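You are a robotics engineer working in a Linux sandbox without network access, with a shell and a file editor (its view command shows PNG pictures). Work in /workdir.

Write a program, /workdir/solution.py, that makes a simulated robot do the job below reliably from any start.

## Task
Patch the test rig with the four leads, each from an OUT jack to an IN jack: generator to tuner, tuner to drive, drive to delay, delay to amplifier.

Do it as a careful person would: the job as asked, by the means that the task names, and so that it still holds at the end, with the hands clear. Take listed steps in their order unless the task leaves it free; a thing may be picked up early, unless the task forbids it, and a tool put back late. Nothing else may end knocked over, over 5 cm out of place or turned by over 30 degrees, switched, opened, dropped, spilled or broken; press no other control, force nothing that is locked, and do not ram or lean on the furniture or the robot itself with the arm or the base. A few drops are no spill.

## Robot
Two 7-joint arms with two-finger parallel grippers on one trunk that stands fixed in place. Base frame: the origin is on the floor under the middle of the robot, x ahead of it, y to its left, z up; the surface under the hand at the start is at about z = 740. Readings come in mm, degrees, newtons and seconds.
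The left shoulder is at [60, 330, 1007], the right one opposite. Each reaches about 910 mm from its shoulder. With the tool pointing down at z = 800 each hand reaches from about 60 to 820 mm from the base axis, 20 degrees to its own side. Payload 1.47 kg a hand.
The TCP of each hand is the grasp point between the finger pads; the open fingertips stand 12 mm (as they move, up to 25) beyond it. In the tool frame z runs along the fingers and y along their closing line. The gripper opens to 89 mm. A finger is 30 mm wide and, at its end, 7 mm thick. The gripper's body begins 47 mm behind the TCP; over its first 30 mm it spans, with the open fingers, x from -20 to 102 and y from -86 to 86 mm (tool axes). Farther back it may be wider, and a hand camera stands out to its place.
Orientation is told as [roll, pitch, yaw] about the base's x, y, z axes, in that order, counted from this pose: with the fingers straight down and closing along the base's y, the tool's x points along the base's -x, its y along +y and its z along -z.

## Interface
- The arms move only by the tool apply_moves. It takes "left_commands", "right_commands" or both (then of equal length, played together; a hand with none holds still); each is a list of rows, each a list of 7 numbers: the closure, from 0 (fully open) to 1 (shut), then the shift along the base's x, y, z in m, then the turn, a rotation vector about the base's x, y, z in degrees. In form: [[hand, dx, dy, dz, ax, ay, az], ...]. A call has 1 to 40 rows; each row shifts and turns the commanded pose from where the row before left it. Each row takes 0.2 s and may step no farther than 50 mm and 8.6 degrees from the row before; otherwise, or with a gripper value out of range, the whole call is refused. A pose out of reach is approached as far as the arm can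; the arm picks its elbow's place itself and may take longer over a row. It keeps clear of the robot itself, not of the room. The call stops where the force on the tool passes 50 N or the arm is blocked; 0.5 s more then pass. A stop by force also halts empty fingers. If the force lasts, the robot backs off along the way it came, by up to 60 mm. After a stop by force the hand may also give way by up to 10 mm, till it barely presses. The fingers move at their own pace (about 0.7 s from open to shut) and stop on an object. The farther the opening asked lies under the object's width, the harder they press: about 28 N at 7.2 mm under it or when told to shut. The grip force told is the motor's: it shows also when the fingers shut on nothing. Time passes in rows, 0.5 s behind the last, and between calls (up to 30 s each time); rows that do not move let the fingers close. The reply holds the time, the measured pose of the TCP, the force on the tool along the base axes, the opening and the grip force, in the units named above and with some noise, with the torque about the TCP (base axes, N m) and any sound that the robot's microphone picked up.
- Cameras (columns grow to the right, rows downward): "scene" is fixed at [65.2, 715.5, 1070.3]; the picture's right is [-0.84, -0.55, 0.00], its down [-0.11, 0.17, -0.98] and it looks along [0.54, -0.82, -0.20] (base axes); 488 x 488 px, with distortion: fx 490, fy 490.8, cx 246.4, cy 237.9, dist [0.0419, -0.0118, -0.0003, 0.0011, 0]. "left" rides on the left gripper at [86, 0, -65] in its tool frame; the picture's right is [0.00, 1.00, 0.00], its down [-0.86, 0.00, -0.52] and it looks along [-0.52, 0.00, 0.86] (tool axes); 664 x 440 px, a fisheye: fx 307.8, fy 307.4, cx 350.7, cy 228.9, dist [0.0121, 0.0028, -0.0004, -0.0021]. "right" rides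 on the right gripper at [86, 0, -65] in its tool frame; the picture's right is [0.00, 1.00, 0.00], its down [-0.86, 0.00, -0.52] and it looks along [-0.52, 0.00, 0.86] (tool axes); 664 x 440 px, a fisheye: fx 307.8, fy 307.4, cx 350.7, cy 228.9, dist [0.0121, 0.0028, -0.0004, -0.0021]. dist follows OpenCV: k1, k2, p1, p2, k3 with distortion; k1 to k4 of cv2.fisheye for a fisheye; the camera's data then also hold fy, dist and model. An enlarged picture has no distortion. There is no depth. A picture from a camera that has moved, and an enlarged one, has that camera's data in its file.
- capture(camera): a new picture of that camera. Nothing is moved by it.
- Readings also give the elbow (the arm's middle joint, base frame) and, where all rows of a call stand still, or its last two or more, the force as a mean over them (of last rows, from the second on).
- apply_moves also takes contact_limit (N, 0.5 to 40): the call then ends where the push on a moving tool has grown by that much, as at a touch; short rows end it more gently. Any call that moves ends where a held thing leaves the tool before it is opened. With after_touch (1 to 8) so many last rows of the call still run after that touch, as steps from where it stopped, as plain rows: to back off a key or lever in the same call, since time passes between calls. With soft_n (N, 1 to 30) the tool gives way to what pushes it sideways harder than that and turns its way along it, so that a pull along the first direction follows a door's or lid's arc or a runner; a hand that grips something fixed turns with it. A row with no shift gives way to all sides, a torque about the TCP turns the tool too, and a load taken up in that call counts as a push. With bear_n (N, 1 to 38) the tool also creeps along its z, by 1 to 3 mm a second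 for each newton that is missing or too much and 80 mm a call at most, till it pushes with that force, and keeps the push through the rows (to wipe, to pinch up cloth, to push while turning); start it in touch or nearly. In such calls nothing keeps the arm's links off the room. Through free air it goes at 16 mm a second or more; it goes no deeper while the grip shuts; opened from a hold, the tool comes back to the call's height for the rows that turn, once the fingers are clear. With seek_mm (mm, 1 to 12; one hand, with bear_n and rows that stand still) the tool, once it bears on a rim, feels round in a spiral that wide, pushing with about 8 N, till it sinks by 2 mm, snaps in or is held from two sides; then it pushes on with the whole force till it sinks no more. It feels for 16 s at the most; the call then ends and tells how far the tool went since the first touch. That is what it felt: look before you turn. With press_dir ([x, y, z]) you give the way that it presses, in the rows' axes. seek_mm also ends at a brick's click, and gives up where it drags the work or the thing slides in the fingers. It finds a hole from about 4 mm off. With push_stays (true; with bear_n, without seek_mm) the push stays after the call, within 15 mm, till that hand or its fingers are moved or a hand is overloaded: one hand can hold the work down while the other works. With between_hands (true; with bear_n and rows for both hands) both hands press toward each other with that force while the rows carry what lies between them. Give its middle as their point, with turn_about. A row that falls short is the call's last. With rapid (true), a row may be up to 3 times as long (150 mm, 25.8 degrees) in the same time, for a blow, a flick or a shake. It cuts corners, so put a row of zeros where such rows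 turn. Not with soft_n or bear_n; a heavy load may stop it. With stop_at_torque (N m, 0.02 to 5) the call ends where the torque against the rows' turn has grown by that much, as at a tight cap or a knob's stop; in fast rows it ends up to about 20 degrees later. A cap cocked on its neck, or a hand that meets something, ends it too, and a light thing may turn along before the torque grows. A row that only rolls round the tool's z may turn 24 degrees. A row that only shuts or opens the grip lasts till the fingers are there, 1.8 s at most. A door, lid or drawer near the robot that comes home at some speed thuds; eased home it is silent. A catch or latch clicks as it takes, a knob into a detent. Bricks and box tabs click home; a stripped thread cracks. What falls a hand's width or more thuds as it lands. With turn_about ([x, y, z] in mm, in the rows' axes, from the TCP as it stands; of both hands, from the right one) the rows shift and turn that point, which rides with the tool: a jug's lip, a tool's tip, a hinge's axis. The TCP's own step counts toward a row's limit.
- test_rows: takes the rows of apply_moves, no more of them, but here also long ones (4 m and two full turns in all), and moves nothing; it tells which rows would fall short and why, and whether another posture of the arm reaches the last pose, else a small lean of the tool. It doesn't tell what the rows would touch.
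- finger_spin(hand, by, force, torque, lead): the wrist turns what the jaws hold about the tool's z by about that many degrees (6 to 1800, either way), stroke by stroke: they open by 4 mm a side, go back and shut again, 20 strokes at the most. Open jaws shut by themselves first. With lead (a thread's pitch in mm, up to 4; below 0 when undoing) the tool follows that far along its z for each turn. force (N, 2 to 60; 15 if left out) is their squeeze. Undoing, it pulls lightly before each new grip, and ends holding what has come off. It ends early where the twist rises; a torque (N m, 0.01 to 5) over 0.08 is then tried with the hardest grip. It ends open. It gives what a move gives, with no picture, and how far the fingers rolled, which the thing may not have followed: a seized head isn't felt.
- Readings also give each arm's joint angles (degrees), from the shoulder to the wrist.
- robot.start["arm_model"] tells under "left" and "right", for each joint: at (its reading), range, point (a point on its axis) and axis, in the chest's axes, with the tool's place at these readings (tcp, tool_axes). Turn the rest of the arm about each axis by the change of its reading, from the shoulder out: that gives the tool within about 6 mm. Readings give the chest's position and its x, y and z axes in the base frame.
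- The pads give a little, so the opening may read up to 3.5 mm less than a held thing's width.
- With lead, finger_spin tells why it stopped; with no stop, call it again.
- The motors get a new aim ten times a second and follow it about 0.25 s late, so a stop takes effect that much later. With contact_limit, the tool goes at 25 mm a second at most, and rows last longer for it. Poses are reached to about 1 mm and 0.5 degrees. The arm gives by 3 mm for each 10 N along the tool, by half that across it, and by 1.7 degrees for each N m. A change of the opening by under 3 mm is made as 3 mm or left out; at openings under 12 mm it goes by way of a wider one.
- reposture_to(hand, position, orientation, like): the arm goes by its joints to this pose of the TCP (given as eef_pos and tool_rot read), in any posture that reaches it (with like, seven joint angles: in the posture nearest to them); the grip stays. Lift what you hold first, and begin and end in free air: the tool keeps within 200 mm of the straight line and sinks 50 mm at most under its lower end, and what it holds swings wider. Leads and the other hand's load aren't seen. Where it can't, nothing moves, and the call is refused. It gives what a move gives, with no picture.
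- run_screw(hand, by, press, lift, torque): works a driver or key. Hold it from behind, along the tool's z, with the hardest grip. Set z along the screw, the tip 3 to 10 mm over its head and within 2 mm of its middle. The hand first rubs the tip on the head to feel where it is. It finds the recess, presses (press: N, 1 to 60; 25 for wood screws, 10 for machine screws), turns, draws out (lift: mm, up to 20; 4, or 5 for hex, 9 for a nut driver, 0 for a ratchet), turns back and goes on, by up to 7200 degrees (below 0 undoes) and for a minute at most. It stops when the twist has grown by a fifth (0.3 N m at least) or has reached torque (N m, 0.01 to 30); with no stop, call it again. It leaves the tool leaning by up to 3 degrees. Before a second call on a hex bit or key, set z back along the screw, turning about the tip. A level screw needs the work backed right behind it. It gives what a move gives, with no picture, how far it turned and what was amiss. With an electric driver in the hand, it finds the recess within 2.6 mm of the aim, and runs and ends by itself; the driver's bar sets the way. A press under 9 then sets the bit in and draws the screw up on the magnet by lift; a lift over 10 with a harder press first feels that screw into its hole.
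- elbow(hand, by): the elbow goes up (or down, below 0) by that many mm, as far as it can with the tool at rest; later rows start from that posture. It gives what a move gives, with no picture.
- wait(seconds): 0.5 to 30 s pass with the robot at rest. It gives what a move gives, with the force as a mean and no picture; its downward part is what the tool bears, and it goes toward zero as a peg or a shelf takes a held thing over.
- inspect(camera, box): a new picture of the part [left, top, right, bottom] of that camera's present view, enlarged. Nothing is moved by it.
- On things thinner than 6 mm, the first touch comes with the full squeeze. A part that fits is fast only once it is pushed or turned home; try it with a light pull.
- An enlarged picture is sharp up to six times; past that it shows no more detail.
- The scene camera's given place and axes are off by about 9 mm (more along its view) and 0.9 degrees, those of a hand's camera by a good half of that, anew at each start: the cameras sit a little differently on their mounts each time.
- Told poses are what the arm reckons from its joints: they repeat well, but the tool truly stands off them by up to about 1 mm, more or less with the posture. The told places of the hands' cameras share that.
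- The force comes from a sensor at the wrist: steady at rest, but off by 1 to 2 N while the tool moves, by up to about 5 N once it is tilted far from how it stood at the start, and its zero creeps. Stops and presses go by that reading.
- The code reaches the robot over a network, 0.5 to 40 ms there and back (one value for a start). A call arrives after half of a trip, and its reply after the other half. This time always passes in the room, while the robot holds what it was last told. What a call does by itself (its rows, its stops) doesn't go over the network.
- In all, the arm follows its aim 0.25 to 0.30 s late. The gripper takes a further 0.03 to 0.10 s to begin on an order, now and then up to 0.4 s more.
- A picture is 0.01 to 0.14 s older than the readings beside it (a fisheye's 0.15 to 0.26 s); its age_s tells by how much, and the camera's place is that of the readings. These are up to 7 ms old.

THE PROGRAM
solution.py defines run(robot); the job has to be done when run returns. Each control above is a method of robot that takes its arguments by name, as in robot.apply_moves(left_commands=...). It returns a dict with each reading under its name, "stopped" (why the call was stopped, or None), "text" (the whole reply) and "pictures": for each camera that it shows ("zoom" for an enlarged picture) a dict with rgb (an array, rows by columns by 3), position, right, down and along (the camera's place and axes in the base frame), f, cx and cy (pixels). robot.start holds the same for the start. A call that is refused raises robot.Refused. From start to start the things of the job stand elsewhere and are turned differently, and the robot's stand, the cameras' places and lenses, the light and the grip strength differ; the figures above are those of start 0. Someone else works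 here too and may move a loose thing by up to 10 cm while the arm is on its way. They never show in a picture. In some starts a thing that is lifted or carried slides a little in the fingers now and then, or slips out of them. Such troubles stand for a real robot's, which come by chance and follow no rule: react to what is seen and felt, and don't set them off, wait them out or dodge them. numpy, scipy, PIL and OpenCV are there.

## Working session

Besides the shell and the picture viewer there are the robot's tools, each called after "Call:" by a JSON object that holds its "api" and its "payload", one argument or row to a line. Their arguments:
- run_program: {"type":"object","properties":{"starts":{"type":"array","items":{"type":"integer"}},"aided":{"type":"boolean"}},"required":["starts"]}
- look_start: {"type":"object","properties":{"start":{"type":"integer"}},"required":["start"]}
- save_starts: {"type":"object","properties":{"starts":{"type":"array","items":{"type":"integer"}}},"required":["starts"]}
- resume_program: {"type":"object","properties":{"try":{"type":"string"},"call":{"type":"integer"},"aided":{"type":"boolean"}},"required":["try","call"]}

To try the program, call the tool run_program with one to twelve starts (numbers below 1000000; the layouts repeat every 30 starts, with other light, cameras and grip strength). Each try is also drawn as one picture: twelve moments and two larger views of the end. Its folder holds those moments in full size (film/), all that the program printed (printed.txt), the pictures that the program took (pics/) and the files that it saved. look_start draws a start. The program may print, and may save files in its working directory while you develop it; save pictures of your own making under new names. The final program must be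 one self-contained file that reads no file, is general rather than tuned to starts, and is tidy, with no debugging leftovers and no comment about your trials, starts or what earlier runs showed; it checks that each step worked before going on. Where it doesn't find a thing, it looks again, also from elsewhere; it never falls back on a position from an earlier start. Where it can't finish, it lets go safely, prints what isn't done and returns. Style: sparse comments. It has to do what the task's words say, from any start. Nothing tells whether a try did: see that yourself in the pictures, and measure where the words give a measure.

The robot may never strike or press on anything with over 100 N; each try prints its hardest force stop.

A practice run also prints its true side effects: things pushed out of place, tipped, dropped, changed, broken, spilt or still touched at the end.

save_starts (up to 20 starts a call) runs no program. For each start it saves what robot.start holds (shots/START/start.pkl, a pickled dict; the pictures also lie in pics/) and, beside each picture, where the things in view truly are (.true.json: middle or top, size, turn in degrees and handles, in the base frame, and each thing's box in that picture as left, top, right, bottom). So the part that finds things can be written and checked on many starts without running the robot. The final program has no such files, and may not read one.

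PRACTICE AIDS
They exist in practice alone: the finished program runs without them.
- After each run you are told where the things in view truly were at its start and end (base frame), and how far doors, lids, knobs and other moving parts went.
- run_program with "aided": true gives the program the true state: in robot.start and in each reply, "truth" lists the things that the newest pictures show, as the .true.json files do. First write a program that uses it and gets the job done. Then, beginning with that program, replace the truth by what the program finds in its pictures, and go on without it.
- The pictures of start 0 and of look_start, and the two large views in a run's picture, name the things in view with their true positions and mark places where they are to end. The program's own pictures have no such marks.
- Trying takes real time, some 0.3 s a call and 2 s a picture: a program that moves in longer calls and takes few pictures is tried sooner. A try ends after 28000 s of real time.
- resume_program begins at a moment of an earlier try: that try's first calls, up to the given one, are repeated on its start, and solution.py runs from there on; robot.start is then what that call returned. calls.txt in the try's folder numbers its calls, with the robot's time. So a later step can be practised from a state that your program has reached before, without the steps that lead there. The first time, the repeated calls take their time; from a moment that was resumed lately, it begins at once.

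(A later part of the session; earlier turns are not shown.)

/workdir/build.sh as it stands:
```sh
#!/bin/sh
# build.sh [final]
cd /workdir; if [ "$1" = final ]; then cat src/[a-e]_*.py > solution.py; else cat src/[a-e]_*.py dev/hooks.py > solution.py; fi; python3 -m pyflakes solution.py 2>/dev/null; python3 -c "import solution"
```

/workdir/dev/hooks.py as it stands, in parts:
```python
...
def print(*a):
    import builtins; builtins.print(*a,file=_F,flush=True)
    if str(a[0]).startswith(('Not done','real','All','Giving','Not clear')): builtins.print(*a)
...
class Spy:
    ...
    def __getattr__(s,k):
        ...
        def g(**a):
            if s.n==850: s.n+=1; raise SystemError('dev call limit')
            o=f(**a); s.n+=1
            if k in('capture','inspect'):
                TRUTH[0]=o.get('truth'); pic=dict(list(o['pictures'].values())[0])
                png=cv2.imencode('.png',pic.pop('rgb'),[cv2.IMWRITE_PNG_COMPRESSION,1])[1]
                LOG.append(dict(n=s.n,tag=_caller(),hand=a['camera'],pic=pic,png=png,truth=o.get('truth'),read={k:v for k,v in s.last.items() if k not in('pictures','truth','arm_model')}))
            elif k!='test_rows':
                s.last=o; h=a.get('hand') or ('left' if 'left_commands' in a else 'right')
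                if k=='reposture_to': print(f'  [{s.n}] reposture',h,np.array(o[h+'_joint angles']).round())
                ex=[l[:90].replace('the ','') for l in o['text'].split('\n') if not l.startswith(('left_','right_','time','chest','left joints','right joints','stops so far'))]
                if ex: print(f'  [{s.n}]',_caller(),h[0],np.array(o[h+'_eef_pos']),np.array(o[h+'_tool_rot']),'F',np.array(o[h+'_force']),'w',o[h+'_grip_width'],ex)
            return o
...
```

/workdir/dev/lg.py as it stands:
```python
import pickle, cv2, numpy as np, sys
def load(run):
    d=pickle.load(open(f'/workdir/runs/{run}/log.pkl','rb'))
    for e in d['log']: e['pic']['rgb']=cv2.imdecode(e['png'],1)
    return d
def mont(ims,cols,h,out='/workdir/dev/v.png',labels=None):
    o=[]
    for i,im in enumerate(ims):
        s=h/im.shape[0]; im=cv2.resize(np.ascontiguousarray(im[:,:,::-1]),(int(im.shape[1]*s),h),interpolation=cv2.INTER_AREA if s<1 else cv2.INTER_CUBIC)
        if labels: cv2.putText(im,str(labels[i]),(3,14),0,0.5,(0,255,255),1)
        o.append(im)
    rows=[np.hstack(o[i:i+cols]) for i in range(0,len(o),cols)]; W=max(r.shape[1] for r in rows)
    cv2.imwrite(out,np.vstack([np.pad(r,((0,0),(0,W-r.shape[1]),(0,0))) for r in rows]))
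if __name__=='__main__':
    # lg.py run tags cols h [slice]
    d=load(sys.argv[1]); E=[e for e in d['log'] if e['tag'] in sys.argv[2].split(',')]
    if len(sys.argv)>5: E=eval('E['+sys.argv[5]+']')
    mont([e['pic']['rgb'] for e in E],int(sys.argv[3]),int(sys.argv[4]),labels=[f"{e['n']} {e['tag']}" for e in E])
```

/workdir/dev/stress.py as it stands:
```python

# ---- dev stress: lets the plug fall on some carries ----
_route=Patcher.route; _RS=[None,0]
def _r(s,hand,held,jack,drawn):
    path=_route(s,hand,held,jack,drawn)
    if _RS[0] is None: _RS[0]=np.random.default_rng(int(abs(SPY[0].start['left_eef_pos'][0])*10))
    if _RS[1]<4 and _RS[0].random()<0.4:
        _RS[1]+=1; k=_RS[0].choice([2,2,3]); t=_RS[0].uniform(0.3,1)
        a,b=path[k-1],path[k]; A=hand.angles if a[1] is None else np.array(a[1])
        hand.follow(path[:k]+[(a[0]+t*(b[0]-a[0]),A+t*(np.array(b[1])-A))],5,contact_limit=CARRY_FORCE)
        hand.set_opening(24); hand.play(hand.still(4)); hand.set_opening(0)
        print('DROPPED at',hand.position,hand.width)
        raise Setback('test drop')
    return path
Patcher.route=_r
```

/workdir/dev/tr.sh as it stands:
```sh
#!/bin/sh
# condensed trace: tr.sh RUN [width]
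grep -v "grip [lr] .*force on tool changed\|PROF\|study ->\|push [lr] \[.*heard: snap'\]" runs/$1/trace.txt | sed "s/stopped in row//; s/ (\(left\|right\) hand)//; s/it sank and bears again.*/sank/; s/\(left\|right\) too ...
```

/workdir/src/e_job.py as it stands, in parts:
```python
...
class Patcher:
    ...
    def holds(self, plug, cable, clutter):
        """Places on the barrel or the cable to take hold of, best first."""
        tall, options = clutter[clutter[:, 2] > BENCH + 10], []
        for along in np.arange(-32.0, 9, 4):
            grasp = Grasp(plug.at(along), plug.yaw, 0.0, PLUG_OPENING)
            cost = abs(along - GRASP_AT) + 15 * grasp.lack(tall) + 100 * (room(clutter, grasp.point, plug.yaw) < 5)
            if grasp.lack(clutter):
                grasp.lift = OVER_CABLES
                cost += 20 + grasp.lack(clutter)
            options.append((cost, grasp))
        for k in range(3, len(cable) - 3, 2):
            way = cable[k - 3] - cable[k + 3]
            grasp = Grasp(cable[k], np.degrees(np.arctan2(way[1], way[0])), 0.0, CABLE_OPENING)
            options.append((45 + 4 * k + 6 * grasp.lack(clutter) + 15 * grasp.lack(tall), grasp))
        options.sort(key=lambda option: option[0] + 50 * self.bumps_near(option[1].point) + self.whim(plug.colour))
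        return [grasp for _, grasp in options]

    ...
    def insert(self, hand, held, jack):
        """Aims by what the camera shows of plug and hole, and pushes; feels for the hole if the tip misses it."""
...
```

```bash
cd /workdir; sh dev/tr.sh 038_start79 150 | grep -v "nominal\|reposture\|choose\|gap" | head -60; python3 - <<'EOF'
import cv2
im=cv2.imread('/workdir/runs/038_start79/film.png'); print(im.shape); h=im.shape[0]
cv2.imwrite('/workdir/dev/v.png',im[int(h*0.55):])
EOF
```

```text
[6] overview -> y[669 95]y40r3
[10] carry l yellow[667.9 95.7]y41 along -122 G[582.7 8.2 742.3]y42o14 lift 0.0 to G[522.9 -44.9 742.3]y42o0
 [17] carry l [550.1 -18.6 773.4] [-0.2 0.2 41.8] F [4.1 0.5 1.7] w 3.1 [' 14: TOUCH
Trying again: the left hand did not get to [523. -45. 773.]: 14: the force on the tool changed by as much as was asked; the commanded pose now lies on
 [22] let_go l [569. -10. 854.9] [-0.2 0. 41.9] F [ 3.5 0.2 -1. ] w 26.0 [' 20: TOUCH
[31] overview -> y[667 88]y40r0
[35] carry l yellow[666.4 87.9]y41 along -138 G[569.4 -10.5 742.3]y31o14 lift 0.0 to G[500.7 -51.5 742.3]y31o0
Trying again: something is under the fingers
[46] overview -> y[669 88]y40r1
[50] carry l yellow[666. 87.9]y40 along -97 G[598.2 17.5 742.3]y49o14 lift 0.0 to G[545.6 -42.7 742.3]y49o0
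Trying again: something is under the fingers
[61] overview -> y[656 91]y45r1
[65] carry l yellow[667.4 101.8]y42 along -89 G[605.2 37.4 742.3]y48o14 lift 0.0 to G[553.3 -20.4 742.3]y48o0
Trying again: something is under the fingers
[76] overview -> y[658 94]y45r1
[80] carry l yellow[667.7 104.1]y45 along -130 G[582.5 5.5 742.3]y43o14 lift 0.0 to G[524. -49. 742.3]y43o0
 [87] carry l [553.4 -23.1 774.9] [-0.3 0.2 42.9] F [3.8 0.3 1.2] w 3.6 [' 13: TOUCH
Trying again: the left hand did not get to [524. -49. 773.]: 13: the force on the tool changed by as much as was asked; the commanded pose now lies on
 [92] let_go l [572. -15. 849.2] [ 0. 0. 42.7] F [ 2.2 0.1 -0.5] w 26.0 [' 19: TOUCH
[102] overview -> y[667 104]y40r15
[106] carry l yellow[664.7 104.1]y44 along -175 G[509.5 13.2 742.3]y93o14 lift 0.0 to G[505.2 93. 742.3]y93o0
Trying again: something is under the fingers
[117] overview -> y[654 92]y45r1
[121] carry l yellow[666. 104.7]y45 along -130 G[580.1 6.8 742.3]y43o14 lift 0.0 to G[521.2 -47.3 742.3]y43o0
 [128] carry l [551.8 -20.6 774.1] [-0.4 -0.1 43.1] F [4. 0. 1.] w 3.6 [' 13: TOUCH
Trying again: the left hand did not get to [521. -47. 773.]: 13: the force on the tool changed by as much as was asked; the commanded pose now lies on
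 [133] let_go l [570.2 -11.9 882.1] [-0.4 -0.2 42.8] F [ 4. 0.1 -2.1] w 25.2 [' 26: TOUCH
[142] overview -> y[668 101]y45r4
[146] carry l yellow[668.8 101.8]y44 along -130 G[579.9 6.3 742.3]y39o14 lift 0.0 to G[517.8 -44.1 742.3]y39o0
 [153] carry l [547.7 -18.8 774.9] [-0.1 0. 39.3] F [4.4 0.3 0.8] w 3.1 [' 13: TOUCH
Trying again: the left hand did not get to [518. -44. 773.]: 13: the force on the tool changed by as much as was asked; the commanded pose now lies on
 [158] let_go l [567.2 -11.5 840.4] [-0.2 -0.1 39.1] F [ 3.3 0.3 -0.7] w 26.0 [' 17: TOUCH
[168] overview -> y[667 92]y40r0
[172] carry l yellow[667.6 93.4]y41 along -165 G[538. -9.7 742.3]y-12o14 lift 0.0 to G[459.9 7.5 742.3]y-12o0
Trying again: something is under the fingers
[183] overview -> y[667 92]y40r0
[187] carry l yellow[668.2 92.7]y39 along -65 G[621.1 47.6 742.3]y50o14 lift 0.0 to G[586.9 6.6 742.3]y50o0
[205] overview -> y[638 96]y60r0
[210] carry l yellow[636.8 98.]y63 along -58 G[613.1 44.9 742.3]y70o14 lift 0.0 to G[597.6 1.3 742.3]y70o0
[228] overview -> y[559 76]y115r1
[232] carry l yellow[558. 76.3]y117 along -28 G[570.7 51.4]y117o20 lift 0.0 to G[574.5 157.9]y30o0
[251] overview -> y[589 180]y65r39
 [265] insert l [648.4 180.8 808.1] [ -0.1 -12.2 -0.3] F [ 1.1 -0.2 0.9] w 13.7 [' 12: TOUCH
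[288] push l depth 30.8 snap [ 1.1 -13.5 0.5] n 22 peak 22 side 3 snapat ['30.8'] back [-9.1 -2.7 -3.4] F [ 0.2 -0.3 -0.5] 
All four leads are patched.
real 684 calls 313
(1000, 1280, 3)
```

View /workdir/dev/v.png

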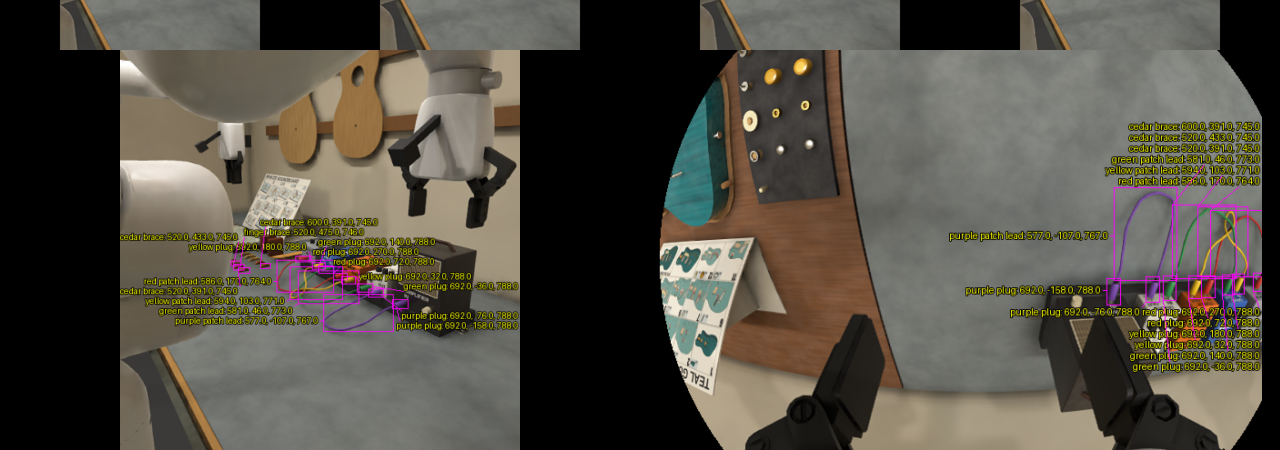

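```bash
cd /workdir && sed -i 's/45 + 4 \* k + 6 \* grasp.lack(clutter) + 15 \* grasp.lack(tall)/35 + 8 * k + 6 * grasp.lack(clutter) + 8 * grasp.lack(tall)/' src/e_job.py && grep -n "35 + 8" src/e_job.py && ./build.sh; sed -i 's/s.n==850/s.n==1100/' solution.py; cat dev/stress.py >> solution.py
```

```text
200:            options.append((35 + 8 * k + 6 * grasp.lack(clutter) + 8 * grasp.lack(tall), grasp))
```

Call:
{"api": "run_program", "payload": {
  "starts": [74,79,67,69,71,73,77,78,80,81,82,84],
  "aided": true
}}

```text
start 74: the program ran to its end; ended at 1224 s after 658 calls; force stops 0; side effects: none; picture: runs/039_start74/film.png
truly, at the start (base frame, mm): red patch lead middle [485.0, 157.0, 745.0]; red plug middle [596.0, 216.0, 747.0], turned -79.0 degrees; red plug middle [606.0, 145.0, 747.0], turned -79.0 degrees; yellow patch lead middle [505.0, 65.0, 744.0]; yellow plug middle [629.0, 66.0, 747.0], turned -104.0 degrees; yellow plug middle [610.0, -1.0, 747.0], turned -106.0 degrees; green patch lead middle [465.0, -73.0, 743.0]; green plug middle [587.0, -58.0, 747.0], turned -99.0 degrees; green plug middle [576.0, -127.0, 747.0], turned -99.0 degrees; purple patch lead middle [479.0, -203.0, 743.0]; purple plug middle [600.0, -181.0, 747.0], turned -96.0 degrees; purple plug middle [593.0, -251.0, 747.0], turned -96.0 degrees; cedar brace middle [520.0, 341.0, 745.0], turned 0.0 degrees
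truly, at the end (base frame, mm): red patch lead middle [587.0, 118.0, 762.0]; red plug middle [692.0, 220.0, 788.0], turned -90.0 degrees; red plug middle [692.0, 22.0, 788.0], turned -90.0 degrees; yellow patch lead middle [620.0, 91.0, 769.0]; yellow plug middle [692.0, 130.0, 788.0], turned 91.0 degrees; yellow plug middle [692.0, -18.0, 788.0], turned 90.0 degrees; green patch lead middle [583.0, 2.0, 764.0]; green plug middle [692.0, 90.0, 788.0], turned -90.0 degrees; green plug middle [692.0, -86.0, 788.0], turned -90.0 degrees; purple patch lead middle [577.0, -165.0, 765.0]; purple plug middle [692.0, -126.0, 788.0], turned -90.0 degrees; purple plug middle [692.0, -208.0, 788.0], turned -90.0 degrees; cedar brace middle [520.0, 383.0, 745.0], turned 0.0 degrees; cedar brace middle [520.0, 341.0, 745.0], turned 0.0 degrees; finger brace middle [520.0, 425.0, 746.0], turned 0.0 degrees; finger brace middle [520.0, 465.0, 746.0], turned 0.0 degrees
All four leads are patched.
real 1484 calls 658

start 79: the program ran to its end; ended at 956 s after 539 calls; force stops 0; side effects: none; picture: runs/039_start79/film.png
truly, at the start (base frame, mm): red patch lead middle [502.0, 260.0, 743.0]; red plug middle [607.0, 326.0, 747.0], turned -74.0 degrees; red plug middle [626.0, 258.0, 747.0], turned -74.0 degrees; yellow patch lead middle [484.0, 57.0, 743.0]; yellow plug middle [594.0, 114.0, 747.0], turned -79.0 degrees; yellow plug middle [607.0, 45.0, 747.0], turned -80.0 degrees; green patch lead middle [466.0, -13.0, 745.0]; green plug middle [590.0, -18.0, 747.0], turned -103.0 degrees; green plug middle [568.0, -78.0, 747.0], turned -108.0 degrees; purple patch lead middle [489.0, -133.0, 743.0]; purple plug middle [612.0, -138.0, 747.0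], turned -109.0 degrees; purple plug middle [590.0, -204.0, 747.0], turned -109.0 degrees; cedar brace middle [520.0, 391.0, 745.0], turned 0.0 degrees; cedar brace middle [520.0, 433.0, 745.0], turned 0.0 degrees; cedar brace middle [600.0, 391.0, 745.0], turned 0.0 degrees; finger brace middle [520.0, 475.0, 746.0], turned 0.0 degrees
truly, at the end (base frame, mm): red patch lead middle [585.0, 170.0, 767.0]; red plug middle [692.0, 270.0, 788.0], turned -90.0 degrees; red plug middle [692.0, 72.0, 788.0], turned -90.0 degrees; yellow patch lead middle [580.0, 105.0, 765.0]; yellow plug middle [692.0, 180.0, 788.0], turned -90.0 degrees; yellow plug middle [692.0, 32.0, 788.0], turned -90.0 degrees; green patch lead middle [581.0, 54.0, 768.0]; green plug middle [692.0, 140.0, 788.0], turned -90.0 degrees; green plug middle [692.0, -36.0, 788.0], turned -90.0 degrees; purple patch lead middle [577.0, -116.0, 765.0]; purple plug middle [692.0, -76.0, 788.0], turned -90.0 degrees; purple plug middle [692.0, -158.0, 788.0], turned -90.0 degrees; cedar brace middle [520.0, 391.0, 745.0], turned 0.0 degrees; cedar brace middle [520.0, 433.0, 745.0], turned 0.0 degrees; finger brace middle [520.0, 475.0, 746.0], turned 0.0 degrees; cedar brace middle [600.0, 391.0, 745.0], turned 0.0 degrees
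All four leads are patched.
real 1113 calls 539

start 67: the program ran to its end; ended at 926 s after 520 calls; force stops 0; side effects: none; picture: runs/039_start67/film.png
truly, at the start (base frame, mm): red patch lead middle [515.0, 374.0, 743.0]; red plug middle [633.0, 339.0, 747.0], turned -123.0 degrees; red plug middle [596.0, 280.0, 747.0], turned -123.0 degrees; yellow patch lead middle [485.0, 95.0, 743.0]; yellow plug middle [586.0, 164.0, 747.0], turned -71.0 degrees; yellow plug middle [609.0, 98.0, 747.0], turned -72.0 degrees; green patch lead middle [520.0, -4.0, 743.0]; green plug middle [638.0, 32.0, 747.0], turned -90.0 degrees; green plug middle [638.0, -37.0, 747.0], turned -90.0 degrees; purple patch lead middle [460.0, -189.0, 743.0]; purple plug middle [558.0, -114.0, 747.0], turned -69.0 degrees; purple plug middle [583.0, -179.0, 747.0], turned -69.0 degrees
truly, at the end (base frame, mm): red patch lead middle [585.0, 220.0, 768.0]; red plug middle [692.0, 320.0, 788.0], turned -90.0 degrees; red plug middle [692.0, 122.0, 788.0], turned -90.0 degrees; yellow patch lead middle [580.0, 155.0, 764.0]; yellow plug middle [692.0, 230.0, 788.0], turned -90.0 degrees; yellow plug middle [692.0, 82.0, 788.0], turned -90.0 degrees; green patch lead middle [581.0, 104.0, 768.0]; green plug middle [692.0, 190.0, 788.0], turned -90.0 degrees; green plug middle [692.0, 14.0, 788.0], turned -90.0 degrees; purple patch lead middle [577.0, -66.0, 765.0]; purple plug middle [692.0, -26.0, 788.0], turned -90.0 degrees; purple plug middle [692.0, -108.0, 788.0], turned -90.0 degrees; cedar brace middle [520.0, 441.0, 745.0], turned 0.0 degrees; cedar brace middle [520.0, 483.0, 745.0], turned 0.0 degrees; cedar brace middle [600.0, 441.0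, 745.0], turned 0.0 degrees; cedar brace middle [600.0, 483.0, 745.0], turned 0.0 degrees
All four leads are patched.
real 1070 calls 520

start 69: the program ran to its end; ended at 1154 s after 634 calls; force stops 0; side effects: none; picture: runs/039_start69/film.png
truly, at the start (base frame, mm): red patch lead middle [486.0, 179.0, 743.0]; red plug middle [608.0, 199.0, 747.0], turned -97.0 degrees; red plug middle [599.0, 130.0, 747.0], turned -97.0 degrees; yellow patch lead middle [454.0, 12.0, 744.0]; yellow plug middle [576.0, 42.0, 747.0], turned -91.0 degrees; yellow plug middle [570.0, -27.0, 747.0], turned -92.0 degrees; green patch lead middle [475.0, -77.0, 743.0]; green plug middle [599.0, -73.0, 747.0], turned -106.0 degrees; green plug middle [580.0, -140.0, 747.0], turned -105.0 degrees; purple patch lead middle [499.0, -338.0, 743.0]; purple plug middle [577.0, -242.0, 747.0], turned -55.0 degrees; purple plug middle [617.0, -299.0, 747.0], turned -55.0 degrees; cedar brace middle [520.0, 341.0, 745.0], turned 0.0 degrees; cedar brace middle [520.0, 383.0, 745.0], turned 0.0 degrees; cedar brace middle [600.0, 341.0, 745.0], turned 0.0 degrees; finger brace middle [520.0, 425.0, 746.0], turned 0.0 degrees
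truly, at the end (base frame, mm): red patch lead middle [585.0, 122.0, 767.0]; red plug middle [692.0, 220.0, 788.0], turned -90.0 degrees; red plug middle [692.0, 22.0, 788.0], turned -90.0 degrees; yellow patch lead middle [580.0, 54.0, 765.0]; yellow plug middle [692.0, 130.0, 788.0], turned -90.0 degrees; yellow plug middle [692.0, -18.0, 788.0], turned -90.0 degrees; green patch lead middle [581.0, 4.0, 769.0]; green plug middle [692.0, 90.0, 788.0], turned -90.0 degrees; green plug middle [692.0, -86.0, 788.0], turned -90.0 degrees; purple patch lead middle [577.0, -166.0, 765.0]; purple plug middle [692.0, -126.0, 788.0], turned -90.0 degrees; purple plug middle [692.0, -208.0, 788.0], turned -90.0 degrees; cedar brace middle [520.0, 383.0, 745.0], turned 0.0 degrees; cedar brace middle [520.0, 341.0, 745.0], turned 0.0 degrees; finger brace middle [520.0, 425.0, 746.0], turned 0.0 degrees; finger brace middle [520.0, 465.0, 746.0], turned 0.0 degrees
All four leads are patched.
real 1322 calls 634

start 71: the program ran to its end; ended at 1011 s after 565 calls; force stops 0; side effects: none; picture: runs/039_start71/film.png
truly, at the start (base frame, mm): red patch lead middle [453.0, 194.0, 743.0]; red plug middle [566.0, 243.0, 747.0], turned -83.0 degrees; red plug middle [575.0, 173.0, 747.0], turned -83.0 degrees; yellow patch lead middle [513.0, 36.0, 743.0]; yellow plug middle [636.0, 50.0, 747.0], turned -100.0 degrees; yellow plug middle [624.0, -19.0, 747.0], turned -100.0 degrees; green patch lead middle [487.0, -132.0, 743.0]; green plug middle [602.0, -87.0, 747.0], turned -85.0 degrees; green plug middle [608.0, -156.0, 747.0], turned -85.0 degrees; purple patch lead middle [509.0, -292.0, 743.0]; purple plug middle [624.0, -248.0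, 747.0], turned -85.0 degrees; purple plug middle [629.0, -317.0, 747.0], turned -85.0 degrees; cedar brace middle [520.0, 341.0, 745.0], turned 0.0 degrees; cedar brace middle [520.0, 383.0, 745.0], turned 0.0 degrees; cedar brace middle [600.0, 341.0, 745.0], turned 0.0 degrees; finger brace middle [520.0, 425.0, 746.0], turned 0.0 degrees
truly, at the end (base frame, mm): red patch lead middle [585.0, 120.0, 769.0]; red plug middle [692.0, 220.0, 788.0], turned -90.0 degrees; red plug middle [692.0, 22.0, 788.0], turned -90.0 degrees; yellow patch lead middle [580.0, 57.0, 764.0]; yellow plug middle [692.0, 130.0, 788.0], turned -90.0 degrees; yellow plug middle [692.0, -18.0, 788.0], turned -90.0 degrees; green patch lead middle [581.0, 4.0, 768.0]; green plug middle [692.0, 90.0, 788.0], turned -90.0 degrees; green plug middle [692.0, -86.0, 788.0], turned -90.0 degrees; purple patch lead middle [577.0, -165.0, 765.0]; purple plug middle [692.0, -126.0, 788.0], turned -90.0 degrees; purple plug middle [692.0, -208.0, 788.0], turned -90.0 degrees; cedar brace middle [520.0, 383.0, 745.0], turned 0.0 degrees; cedar brace middle [520.0, 341.0, 745.0], turned 0.0 degrees; finger brace middle [520.0, 425.0, 746.0], turned 0.0 degrees; finger brace middle [520.0, 465.0, 746.0], turned 0.0 degrees
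All four leads are patched.
real 1167 calls 565

start 73: the program ran to its end; ended at 815 s after 467 calls; force stops 0; side effects: none; picture: runs/039_start73/film.png
truly, at the start (base frame, mm): red patch lead middle [466.0, 175.0, 743.0]; red plug middle [565.0, 249.0, 747.0], turned -70.0 degrees; red plug middle [589.0, 183.0, 747.0], turned -70.0 degrees; yellow patch lead middle [468.0, 19.0, 743.0]; yellow plug middle [587.0, 54.0, 747.0], turned -90.0 degrees; yellow plug middle [587.0, -16.0, 747.0], turned -90.0 degrees; green patch lead middle [465.0, -113.0, 743.0]; green plug middle [574.0, -55.0, 747.0], turned -79.0 degrees; green plug middle [588.0, -124.0, 747.0], turned -79.0 degrees; purple patch lead middle [501.0, -265.0, 743.0]; purple plug middle [621.0, -235.0, 747.0], turned -92.0 degrees; purple plug middle [618.0, -305.0, 747.0], turned -92.0 degrees; cedar brace middle [520.0, 341.0, 745.0], turned 0.0 degrees
truly, at the end (base frame, mm): red patch lead middle [585.0, 120.0, 768.0]; red plug middle [692.0, 220.0, 788.0], turned -90.0 degrees; red plug middle [692.0, 22.0, 788.0], turned -90.0 degrees; yellow patch lead middle [580.0, 55.0, 764.0]; yellow plug middle [692.0, 130.0, 788.0], turned -90.0 degrees; yellow plug middle [692.0, -18.0, 788.0], turned -90.0 degrees; green patch lead middle [581.0, 4.0, 768.0]; green plug middle [692.0, 90.0, 788.0], turned -90.0 degrees; green plug middle [692.0, -86.0, 788.0], turned -90.0 degrees; purple patch lead middle [577.0, -166.0, 765.0]; purple plug middle [692.0, -126.0, 788.0], turned -90.0 degrees; purple plug middle [692.0, -208.0, 788.0], turned -90.0 degrees; cedar brace middle [520.0, 383.0, 745.0], turned 0.0 degrees; cedar brace middle [520.0, 341.0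, 745.0], turned 0.0 degrees; finger brace middle [520.0, 425.0, 746.0], turned 0.0 degrees; finger brace middle [520.0, 465.0, 746.0], turned 0.0 degrees
All four leads are patched.
real 975 calls 467

start 77: the program ran to its end; ended at 1250 s after 661 calls; force stops 0; side effects: none; picture: runs/039_start77/film.png
truly, at the start (base frame, mm): red patch lead middle [501.0, 194.0, 743.0]; red plug middle [624.0, 201.0, 747.0], turned -103.0 degrees; red plug middle [608.0, 133.0, 747.0], turned -103.0 degrees; yellow patch lead middle [489.0, 49.0, 743.0]; yellow plug middle [612.0, 61.0, 747.0], turned -101.0 degrees; yellow plug middle [598.0, -8.0, 747.0], turned -101.0 degrees; green patch lead middle [494.0, -115.0, 743.0]; green plug middle [610.0, -74.0, 747.0], turned -86.0 degrees; green plug middle [615.0, -144.0, 747.0], turned -87.0 degrees; purple patch lead middle [489.0, -213.0, 743.0]; purple plug middle [608.0, -179.0, 747.0], turned -91.0 degrees; purple plug middle [606.0, -249.0, 747.0], turned -91.0 degrees; cedar brace middle [520.0, 341.0, 745.0], turned 0.0 degrees; cedar brace middle [520.0, 383.0, 745.0], turned 0.0 degrees
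truly, at the end (base frame, mm): red patch lead middle [585.0, 122.0, 769.0]; red plug middle [692.0, 220.0, 788.0], turned -90.0 degrees; red plug middle [692.0, 22.0, 788.0], turned -90.0 degrees; yellow patch lead middle [580.0, 55.0, 764.0]; yellow plug middle [692.0, 130.0, 788.0], turned -90.0 degrees; yellow plug middle [692.0, -18.0, 788.0], turned -90.0 degrees; green patch lead middle [582.0, 4.0, 766.0]; green plug middle [692.0, 90.0, 788.0], turned -90.0 degrees; green plug middle [692.0, -86.0, 788.0], turned -90.0 degrees; purple patch lead middle [577.0, -168.0, 765.0]; purple plug middle [692.0, -126.0, 788.0], turned -90.0 degrees; purple plug middle [692.0, -208.0, 788.0], turned -90.0 degrees; cedar brace middle [520.0, 383.0, 745.0], turned 0.0 degrees; cedar brace middle [520.0, 341.0, 745.0], turned 0.0 degrees; finger brace middle [520.0, 425.0, 746.0], turned 0.0 degrees; finger brace middle [520.0, 465.0, 746.0], turned 0.0 degrees
All four leads are patched.
real 1472 calls 661

start 78: the program ran to its end; ended at 975 s after 552 calls; force stops 0; side effects: none; picture: runs/039_start78/film.png
truly, at the start (base frame, mm): red patch lead middle [507.0, 212.0, 743.0]; red plug middle [627.0, 242.0, 747.0], turned -93.0 degrees; red plug middle [623.0, 172.0, 747.0], turned -93.0 degrees; yellow patch lead middle [487.0, 83.0, 743.0]; yellow plug middle [600.0, 131.0, 747.0], turned -84.0 degrees; yellow plug middle [608.0, 61.0, 747.0], turned -84.0 degrees; green patch lead middle [524.0, -54.0, 743.0]; green plug middle [644.0, -23.0, 747.0], turned -92.0 degrees; green plug middle [642.0, -93.0, 747.0], turned -92.0 degrees; purple patch lead middle [512.0, -246.0, 743.0]; purple plug middle [631.0, -214.0, 747.0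], turned -91.0 degrees; purple plug middle [630.0, -284.0, 747.0], turned -91.0 degrees; cedar brace middle [520.0, 391.0, 745.0], turned 0.0 degrees; cedar brace middle [520.0, 433.0, 745.0], turned 0.0 degrees; cedar brace middle [600.0, 391.0, 745.0], turned 0.0 degrees; finger brace middle [520.0, 475.0, 746.0], turned 0.0 degrees
truly, at the end (base frame, mm): red patch lead middle [585.0, 170.0, 767.0]; red plug middle [692.0, 270.0, 788.0], turned -90.0 degrees; red plug middle [692.0, 72.0, 788.0], turned -90.0 degrees; yellow patch lead middle [580.0, 105.0, 764.0]; yellow plug middle [692.0, 180.0, 788.0], turned -90.0 degrees; yellow plug middle [692.0, 32.0, 788.0], turned -90.0 degrees; green patch lead middle [581.0, 54.0, 768.0]; green plug middle [692.0, 140.0, 788.0], turned -90.0 degrees; green plug middle [692.0, -36.0, 788.0], turned -90.0 degrees; purple patch lead middle [577.0, -115.0, 765.0]; purple plug middle [692.0, -76.0, 788.0], turned -90.0 degrees; purple plug middle [692.0, -158.0, 788.0], turned -90.0 degrees; cedar brace middle [520.0, 391.0, 745.0], turned 0.0 degrees; cedar brace middle [520.0, 433.0, 745.0], turned 0.0 degrees; finger brace middle [520.0, 475.0, 746.0], turned 0.0 degrees; cedar brace middle [600.0, 391.0, 745.0], turned 0.0 degrees
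All four leads are patched.
real 1142 calls 552

start 80: the program ran to its end; ended at 1896 s after 1014 calls; force stops 0; side effects: none; picture: runs/039_start80/film.png
truly, at the start (base frame, mm): red patch lead middle [518.0, 153.0, 743.0]; red plug middle [612.0, 234.0, 747.0], turned -65.0 degrees; red plug middle [641.0, 170.0, 747.0], turned -65.0 degrees; yellow patch lead middle [468.0, 33.0, 744.0]; yellow plug middle [591.0, 85.0, 747.0], turned -80.0 degrees; yellow plug middle [578.0, 9.0, 747.0], turned -80.0 degrees; green patch lead middle [487.0, -63.0, 745.0]; green plug middle [610.0, -85.0, 747.0], turned -114.0 degrees; green plug middle [577.0, -146.0, 747.0], turned -119.0 degrees; purple patch lead middle [525.0, -196.0, 743.0]; purple plug middle [642.0, -236.0, 747.0], turned -125.0 degrees; purple plug middle [602.0, -293.0, 747.0], turned -125.0 degrees; cedar brace middle [520.0, 341.0, 745.0], turned 0.0 degrees; cedar brace middle [520.0, 383.0, 745.0], turned 0.0 degrees; cedar brace middle [600.0, 341.0, 745.0], turned 0.0 degrees; finger brace middle [520.0, 425.0, 746.0], turned 0.0 degrees
truly, at the end (base frame, mm): red patch lead middle [585.0, 122.0, 766.0]; red plug middle [692.0, 220.0, 788.0], turned -90.0 degrees; red plug middle [692.0, 22.0, 788.0], turned -90.0 degrees; yellow patch lead middle [581.0, 43.0, 764.0]; yellow plug middle [692.0, 130.0, 788.0], turned -90.0 degrees; yellow plug middle [692.0, -18.0, 788.0], turned -90.0 degrees; green patch lead middle [545.0, -50.0, 756.0]; green plug middle [569.0, 1.0, 747.0], turned 134.0 degrees; green plug middle [692.0, -86.0, 788.0], turned -90.0 degrees; purple patch lead middle [577.0, -165.0, 765.0]; purple plug middle [692.0, -126.0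, 788.0], turned -90.0 degrees; purple plug middle [692.0, -208.0, 788.0], turned -90.0 degrees; cedar brace middle [520.0, 383.0, 745.0], turned 0.0 degrees; cedar brace middle [520.0, 341.0, 745.0], turned 0.0 degrees; finger brace middle [520.0, 425.0, 746.0], turned 0.0 degrees; finger brace middle [520.0, 465.0, 746.0], turned 0.0 degrees
Not done: drive to delay
real 2153 calls 1014

start 81: the program ran to its end; ended at 1176 s after 638 calls; force stops 0; side effects: none; picture: runs/039_start81/film.png
truly, at the start (base frame, mm): red patch lead middle [514.0, 35.0, 743.0]; red plug middle [618.0, 102.0, 747.0], turned -74.0 degrees; red plug middle [638.0, 35.0, 747.0], turned -74.0 degrees; yellow patch lead middle [473.0, -65.0, 743.0]; yellow plug middle [595.0, -44.0, 747.0], turned -97.0 degrees; yellow plug middle [587.0, -113.0, 747.0], turned -96.0 degrees; green patch lead middle [497.0, -222.0, 743.0]; green plug middle [617.0, -197.0, 747.0], turned -95.0 degrees; green plug middle [612.0, -266.0, 747.0], turned -95.0 degrees; purple patch lead middle [477.0, -359.0, 743.0]; purple plug middle [593.0, -318.0, 747.0], turned -87.0 degrees; purple plug middle [597.0, -388.0, 747.0], turned -87.0 degrees; cedar brace middle [520.0, 241.0, 745.0], turned 0.0 degrees; cedar brace middle [520.0, 283.0, 745.0], turned 0.0 degrees; cedar brace middle [600.0, 241.0, 745.0], turned 0.0 degrees; finger brace middle [520.0, 325.0, 746.0], turned 0.0 degrees
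truly, at the end (base frame, mm): red patch lead middle [585.0, 20.0, 768.0]; red plug middle [692.0, 120.0, 788.0], turned -90.0 degrees; red plug middle [692.0, -78.0, 788.0], turned -90.0 degrees; yellow patch lead middle [580.0, -45.0, 764.0]; yellow plug middle [692.0, 30.0, 788.0], turned -90.0 degrees; yellow plug middle [692.0, -118.0, 788.0], turned -90.0 degrees; green patch lead middle [581.0, -96.0, 768.0]; green plug middle [692.0, -10.0, 788.0], turned -90.0 degrees; green plug middle [692.0, -186.0, 788.0], turned -90.0 degrees; purple patch lead middle [592.0, -235.0, 764.0]; purple plug middle [692.0, -226.0, 788.0], turned -90.0 degrees; purple plug middle [692.0, -308.0, 788.0], turned -90.0 degrees; finger brace middle [520.0, 365.0, 746.0], turned 0.0 degrees; finger brace middle [520.0, 405.0, 746.0], turned 0.0 degrees; finger brace middle [520.0, 325.0, 746.0], turned 0.0 degrees; cedar brace middle [520.0, 283.0, 745.0], turned 0.0 degrees
All four leads are patched.
real 1387 calls 638

start 82: the program ran to its end; ended at 868 s after 494 calls; force stops 0; side effects: none; picture: runs/039_start82/film.png
truly, at the start (base frame, mm): red patch lead middle [516.0, 291.0, 743.0]; red plug middle [643.0, 292.0, 747.0], turned -112.0 degrees; red plug middle [617.0, 227.0, 747.0], turned -112.0 degrees; yellow patch lead middle [494.0, 112.0, 743.0]; yellow plug middle [616.0, 134.0, 747.0], turned -96.0 degrees; yellow plug middle [608.0, 64.0, 747.0], turned -96.0 degrees; green patch lead middle [474.0, -53.0, 743.0]; green plug middle [597.0, -69.0, 747.0], turned -114.0 degrees; green plug middle [569.0, -133.0, 747.0], turned -114.0 degrees; purple patch lead middle [517.0, -222.0, 743.0]; purple plug middle [633.0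, -183.0, 747.0], turned -88.0 degrees; purple plug middle [636.0, -252.0, 747.0], turned -88.0 degrees; cedar brace middle [520.0, 341.0, 745.0], turned -2.0 degrees; cedar brace middle [520.0, 383.0, 745.0], turned 0.0 degrees
truly, at the end (base frame, mm): red patch lead middle [585.0, 114.0, 768.0]; red plug middle [692.0, 220.0, 788.0], turned -90.0 degrees; red plug middle [692.0, 22.0, 788.0], turned -90.0 degrees; yellow patch lead middle [580.0, 55.0, 764.0]; yellow plug middle [692.0, 130.0, 788.0], turned -90.0 degrees; yellow plug middle [692.0, -18.0, 788.0], turned -90.0 degrees; green patch lead middle [581.0, 4.0, 769.0]; green plug middle [692.0, 90.0, 788.0], turned -90.0 degrees; green plug middle [692.0, -86.0, 788.0], turned -91.0 degrees; purple patch lead middle [577.0, -167.0, 765.0]; purple plug middle [692.0, -126.0, 788.0], turned -90.0 degrees; purple plug middle [692.0, -208.0, 788.0], turned -90.0 degrees; cedar brace middle [520.0, 383.0, 745.0], turned 0.0 degrees; cedar brace middle [520.0, 341.0, 745.0], turned -2.0 degrees; finger brace middle [520.0, 425.0, 746.0], turned 0.0 degrees; finger brace middle [520.0, 465.0, 746.0], turned 0.0 degrees
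All four leads are patched.
real 1047 calls 494

start 84: the program ran to its end; ended at 788 s after 472 calls; force stops 0; side effects: none; picture: runs/039_start84/film.png
truly, at the start (base frame, mm): red patch lead middle [481.0, 233.0, 745.0]; red plug middle [600.0, 272.0, 747.0], turned -85.0 degrees; red plug middle [598.0, 205.0, 747.0], turned -90.0 degrees; yellow patch lead middle [515.0, 159.0, 743.0]; yellow plug middle [639.0, 153.0, 747.0], turned -107.0 degrees; yellow plug middle [615.0, 87.0, 747.0], turned -110.0 degrees; green patch lead middle [491.0, -123.0, 743.0]; green plug middle [599.0, -63.0, 747.0], turned -77.0 degrees; green plug middle [614.0, -132.0, 747.0], turned -77.0 degrees; purple patch lead middle [491.0, -228.0, 743.0]; purple plug middle [614.0, -221.0, 747.0], turned -103.0 degrees; purple plug middle [598.0, -289.0, 747.0], turned -103.0 degrees; cedar brace middle [520.0, 341.0, 745.0], turned 0.0 degrees; cedar brace middle [520.0, 383.0, 745.0], turned 0.0 degrees; cedar brace middle [600.0, 341.0, 745.0], turned 0.0 degrees; cedar brace middle [600.0, 383.0, 745.0], turned 0.0 degrees
truly, at the end (base frame, mm): red patch lead middle [585.0, 120.0, 767.0]; red plug middle [692.0, 220.0, 788.0], turned -90.0 degrees; red plug middle [692.0, 22.0, 788.0], turned -90.0 degrees; yellow patch lead middle [580.0, 55.0, 764.0]; yellow plug middle [692.0, 130.0, 788.0], turned -90.0 degrees; yellow plug middle [692.0, -18.0, 788.0], turned -90.0 degrees; green patch lead middle [581.0, 4.0, 768.0]; green plug middle [692.0, 90.0, 788.0], turned -90.0 degrees; green plug middle [692.0, -86.0, 788.0], turned -90.0 degrees; purple patch lead middle [577.0, -165.0, 765.0]; purple plug middle [692.0, -126.0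, 788.0], turned -90.0 degrees; purple plug middle [692.0, -208.0, 788.0], turned -90.0 degrees; cedar brace middle [520.0, 383.0, 745.0], turned 0.0 degrees; cedar brace middle [520.0, 341.0, 745.0], turned 0.0 degrees; finger brace middle [520.0, 425.0, 746.0], turned 0.0 degrees; finger brace middle [520.0, 465.0, 746.0], turned 0.0 degrees
All four leads are patched.
real 972 calls 472
```

```bash
cd /workdir; sh dev/tr.sh 039_start80 140 | grep -v "nominal\|gap [lr] .* -> -\?[012]\.\|^real\|^All\|reposture\|let_go.*TOUCH\|insert.*TOUCH\|choose" | sed 's/depth \([0-9.]*\) snap.*/\1/' | sed -n '8,75p'
```

```text
Trying again: test drop
[158] overview -> p[ 604 -294]y-35r40 p[ 642 -236]y-35r40 g[ 574 -145]y-45r27 g[610 -80]y-50r40 r[640 106]y10r13 r[610 234]y30r40
DROPPED at [631.8 88.6 814.7] 0.0
Trying again: test drop
[183] overview -> p[ 604 -294]y-35r40 p[ 642 -236]y-35r40 g[ 565 -125]y-55r38 g[652 -25]y-15r0 r[642 107]y5r15 r[610 232]y30r40
[219] push r 30.4
[231] overview -> p[ 602 -293]y-45r40 g[ 565 -124]y-55r0 g[652 -23]y-15r0 r[642 109]y5r15 r[610 234]y30r40
DROPPED at [ 620.2 -207.3 832.7] 0.0
Trying again: test drop
[254] overview -> p[ 653 -234]y-25r40 g[ 563 -122]y-55r4 g[652 -23]y-15r0 r[644 107]y5r17 r[610 234]y30r40
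 [266] set_opening r [ 611.1 -217.2 849.9] [ 0.1 -21.9 -12.9] F [-0.2 0. 0. ] w 23.6 ['heard: thud']
DROPPED at [ 611.1 -217.2 849.9] 0.0
Trying again: test drop
[277] overview -> p[ 647 -235]y-25r40 g[ 563 -120]y-55r1 g[652 -21]y-10r0 r[642 108]y5r15 r[610 233]y30r40
[282] carry r purple[ 644.8 -233.6]y-23 along -20 G[ 626.4 -225.8]y-23o20 lift 0.0 to G[ 607.7 -226.2]y-23o0
[300] overview -> p[ 627 -236]y-25r40 g[ 565 -122]y-55r11 g[650 -23]y-15r0 r[644 106]y0r16 r[610 234]y30r40
[338] push r 30.1
[350] overview -> g[ 565 -124]y-55r9 g[650 -23]y-15r0 r[642 107]y5r16 r[610 234]y30r40
[387] push l 32.3
[399] overview -> g[ 565 -124]y-55r14 g[652 -23]y-15r0 r[646 104]y0r20
[435] push l 29.8
[447] overview -> g[ 563 -122]y-55r2 g[652 -24]y-15r0
[455] carry r green[644.1 -11.9]y-29 along -58 G[593.8 16.8 742.3]y-15o14 lift 0.0 to G[549.3 28.6 742.3]y-15o0
Trying again: the green cable is no longer where it was
[464] overview -> g[ 563 -120]y-55r0 g[650 -23]y-15r0
[472] carry r green[643.6 -10.4]y-29 along -50 G[601.1 15.7 742.3]y-22o14 lift 0.0 to G[565.7 30. 742.3]y-22o0
Trying again: the green cable is no longer where it was
[481] overview -> g[ 565 -124]y-55r12 g[652 -23]y-15r0
[489] carry r green[644. -11.7]y-29 along -81 G[569.5 20.1 742.3]y-9o14 lift 0.0 to G[501.2 31.4 742.3]y-9o0
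Trying again: something is under the fingers
[500] overview -> g[ 566 -120]y-50r1 g[650 -22]y-15r0
[508] carry r green[644.3 -15.2]y-29 along -50 G[602.2 11.6 742.3]y-25o14 lift 0.0 to G[567.7 28. 742.3]y-25o0
Trying again: the green cable is no longer where it was
[517] overview -> g[ 563 -120]y-55r0 g[649 -24]y-20r0
[525] carry r green[644.2 -15.5]y-30 along -111 G[544.1 34. 742.3]y-54o14 lift 0.0 to G[497.2 98.8 742.3]y-54o0
 [532] carry r [538.7 41.8 775. ] [ 0.3 -0.5 -54.5] F [ 2. -1. 0.3] w 5.7 [' 7: TOUCH
Trying again: the right hand did not get to [497. 99. 773.]: 7: the force on the tool changed by as much as was asked; the commanded pose no
[544] overview -> g[ 563 -119]y-55r0 g[650 -13]y-5r1
[550] carry r green[649.6 -3.5]y-2 along -12 G[637.6 -3.2]y-2o20 lift 4.8 to G[613.1 -76.]y0o0
Trying again: something is under the fingers
[561] overview -> g[ 563 -118]y-55r0 g[650 -15]y-10r0
[567] carry r green[649.5 -4.3]y-1 along -4 G[645.5 -4.2]y-1o20 lift 4.8 to G[620.2 91.2]y0o0
Trying again: something is under the fingers
[578] overview -> g[ 563 -118]y-55r0 g[650 -14]y-10r0
[584] carry r green[648.9 -4.5]y-2 along -28 G[620.9 -3.5]y-2o20 lift 4.8 to G[573.1 -64.1]y-2o0
Trying again: something is under the fingers
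[595] overview -> g[ 563 -119]y-55r0 g[650 -17]y-10r0
[601] carry r green[649.9 -2.9]y2 along 4 G[653.9 -2.8]y2o20 lift 4.8 to G[580.9 -39.5]y2o0
Trying again: something is under the fingers
[612] overview -> g[ 563 -119]y-55r0 g[650 -16]y-10r0
[618] carry r green[650.2 -4.3]y2 along 0 G[650.2 -4.3]y2o20 lift 4.8 to G[589. -52.9]y0o0
Trying again: something is under the fingers
[629] overview -> g[ 563 -118]y-55r1 g[650 -16]y-10r0
[635] carry r green[648.7 -12.5]y-17 along -73 G[578.3 7.6 742.3]y-14o14 lift 0.0 to G[518.7 22.1 742.3]y-14o0
Trying again: something is under the fingers
[646] overview -> g[ 563 -119]y-55r1 g[652 -20]y-15r0
[654] carry r green[645.9 -13.4]y-23 along -49 G[601.6 9. 742.3]y-21o14 lift 0.0 to G[566.3 22.8 742.3]y-21o0
Trying again: the green cable is no longer where it was
[663] overview -> g[ 563 -119]y-55r0 g[650 -21]y-15r0
[671] carry r green[645.7 -13.1]y-23 along -105 G[547. 23.4 742.3]y-47o14 lift 0.0 to G[492. 81.5 742.3]y-47o0
Trying again: something is under the fingers
[683] overview -> g[ 563 -119]y-55r3 g[650 -21]y-15r0
[691] carry r green[644.8 -16.5]y-26 along -132 G[530.9 50.1 742.3]y-46o14 lift 0.0 to G[475.8 108.1 742.3]y-46o0
Trying again: something is under the fingers
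[702] overview -> g[ 563 -121]y-55r1 g[647 -17]y-20r0
[710] carry r green[644.5 -15.9]y-25 along -176 G[485.2 58.2 742.3]y19o14 lift 0.0 to G[409.4 32.7 742.3]y19o0
[728] overview -> g[528 -92]y-35r40 g[604 8]y0r8
[768] push r 29.2
```

```bash
cd /workdir && sh dev/tr.sh 039_start80 140 | grep -v "nominal\|gap [lr] .* -> -\?[012]\.\|^real\|^All\|reposture\|let_go.*TOUCH\|insert.*TOUCH\|choose" | sed 's/depth \([0-9.]*\) snap.*/\1/' | sed -n '76,125p'; python3 - <<'EOF'
import sys; sys.path.insert(0,'dev')
from lg import *
ims=[];lab=[]
r='039_start80'
E=[e for e in load(r)['log'] if e['tag']=='study']
for n in (131,186,455,550,732,790,850,1000):
    e=[e for e in E if e['n']<=n][-1]
    ims.append(e['pic']['rgb']); lab.append(f"{r} {e['n']}")
mont(ims,4,400,labels=lab)
EOF
```

```text
[780] overview -> g[608 12]y0r8
[784] carry l green[607.1 14.]y-1 along -12 G[595.1 14.2]y-1o20 lift 4.8 to G[540.8 -22.7]y-1o0
Trying again: something is under the fingers
[795] overview -> g[608 13]y-5r7
[799] carry l green[607.8 9.9]y-4 along -4 G[603.8 10.1]y-4o20 lift 4.8 to G[560.9 -38.7]y-4o0
Trying again: something is under the fingers
[810] overview -> g[610 9]y-5r7
[814] carry l green[609.5 11.3]y-3 along -4 G[605.5 11.5]y-3o20 lift 4.8 to G[548.8 -25.4]y-3o0
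Trying again: something is under the fingers
[825] overview -> g[610 8]y-5r7
[829] carry l green[609.3 9.8]y-5 along -32 G[577.5 12.5]y-5o20 lift 4.8 to G[508.9 -12.5]y-5o0
 [837] insist l [508.8 -12.4 771.3] [ 0.1 0. -4.5] F [1.4 0.3 0.9] w 13.7 [' 11: TOUCH
[847] overview -> g[578 3]y5r1
[851] carry l green[579.6 3.5]y8 along 8 G[587.6 4.6]y8o20 lift 4.8 to G[476.9 -44.8]y8o0
Trying again: something is under the fingers
[862] overview -> g[580 6]y10r0
[866] carry l green[582.1 7.6]y11 along 8 G[589.9 9.2]y11o20 lift 4.8 to G[596.8 -51.4]y11o0
Trying again: something is under the fingers
[877] overview -> g[584 9]y15r0
[881] carry l green[583.5 9.6]y13 along -49 G[535. 2.3 742.3]y-36o14 lift 0.0 to G[504.6 24.2 742.3]y-36o0
Trying again: something is under the fingers
[892] overview -> g[588 17]y15r0
[896] carry l green[585. 14.2]y17 along 8 G[592.7 16.6]y17o20 lift 0.0 to G[536.5 -20.5]y17o0
 [903] carry l [546.1 -9.9 793.7] [ 0. -0.3 17.3] F [2.9 1.4 0.1] w 14.1 [' 22: TOUCH
Trying again: the left hand did not get to [536. -20. 793.]: 22: the force on the tool changed by as much as was asked; the commanded pose n
[915] overview -> g[587 25]y40r20
[919] carry l green[586.3 27.3]y43 along -28 G[565.7 8.3]y43o20 lift 4.8 to G[453.8 -29.3]y15o0
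 [926] carry l [548.8 -10.3 777.3] [-0.2 -0.8 43. ] F [2.7 0.7 0.4] w 13.7 [' 9: TOUCH
Trying again: the left hand did not get to [454. -29. 798.]: 9: the force on the tool changed by as much as was asked; the commanded pose no
 [927] insist l [549.8 -9.5 771.1] [-0.4 -1.1 43.2] F [3. 0.6 0.8] w 13.7 [' 4: TOUCH
[939] overview -> g[576 11]y45r17
[943] carry l green[576. 13.2]y47 along -12 G[567.9 4.4]y47o20 lift 4.8 to G[458.7 -78.1]y30o0
 [950] carry l [551.2 -15.8 777.4] [-0.5 -0.3 45.4] F [3. 1.1 0.2] w 14.1 [' 10: TOUCH
Trying again: the left hand did not get to [459. -78. 798.]: 10: the force on the tool changed by as much as was asked; the commanded pose n
 [951] insist l [552.2 -15.2 770.2] [-0.7 -0.5 45.7] F [2.8 1.2 0.8] w 14.1 [' 4: TOUCH
[962] overview -> g[573 2]y40r1
[966] carry l green[574.5 4.5]y41 along 8 G[580.5 9.8]y41o20 lift 0.0 to G[475.9 -40.9]y30o0
 [973] carry l [546.2 -6.1 794.7] [-0.4 -0.2 36.3] F [ 2.8 0.5 -0.2] w 13.7 [' 18: TOUCH
Trying again: the left hand did not get to [476. -41. 793.]: 18: the force on the tool changed by as much as was asked; the commanded pose n
 [974] insist l [547.5 -6.1 775.1] [-0.2 0.3 36. ] F [3.7 0.6 0.8] w 13.7 [' 10: TOUCH
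[985] overview -> g[569 -1]y40r0
[991] carry l green[569.7 0.1]y42 along -20 G[554.9 -13.3]y42o20 lift 4.8 to G[449. -49.3]y0o0
Trying again: something is under the fingers
[1002] overview -> g[569 0]y40r0
[1008] carry l green[569.2 0.3]y43 along 4 G[572.2 3.]y43o20 lift 4.8 to G[495.9 49.1]y30o0
Trying again: something is under the fingers
Not done: drive to delay
```

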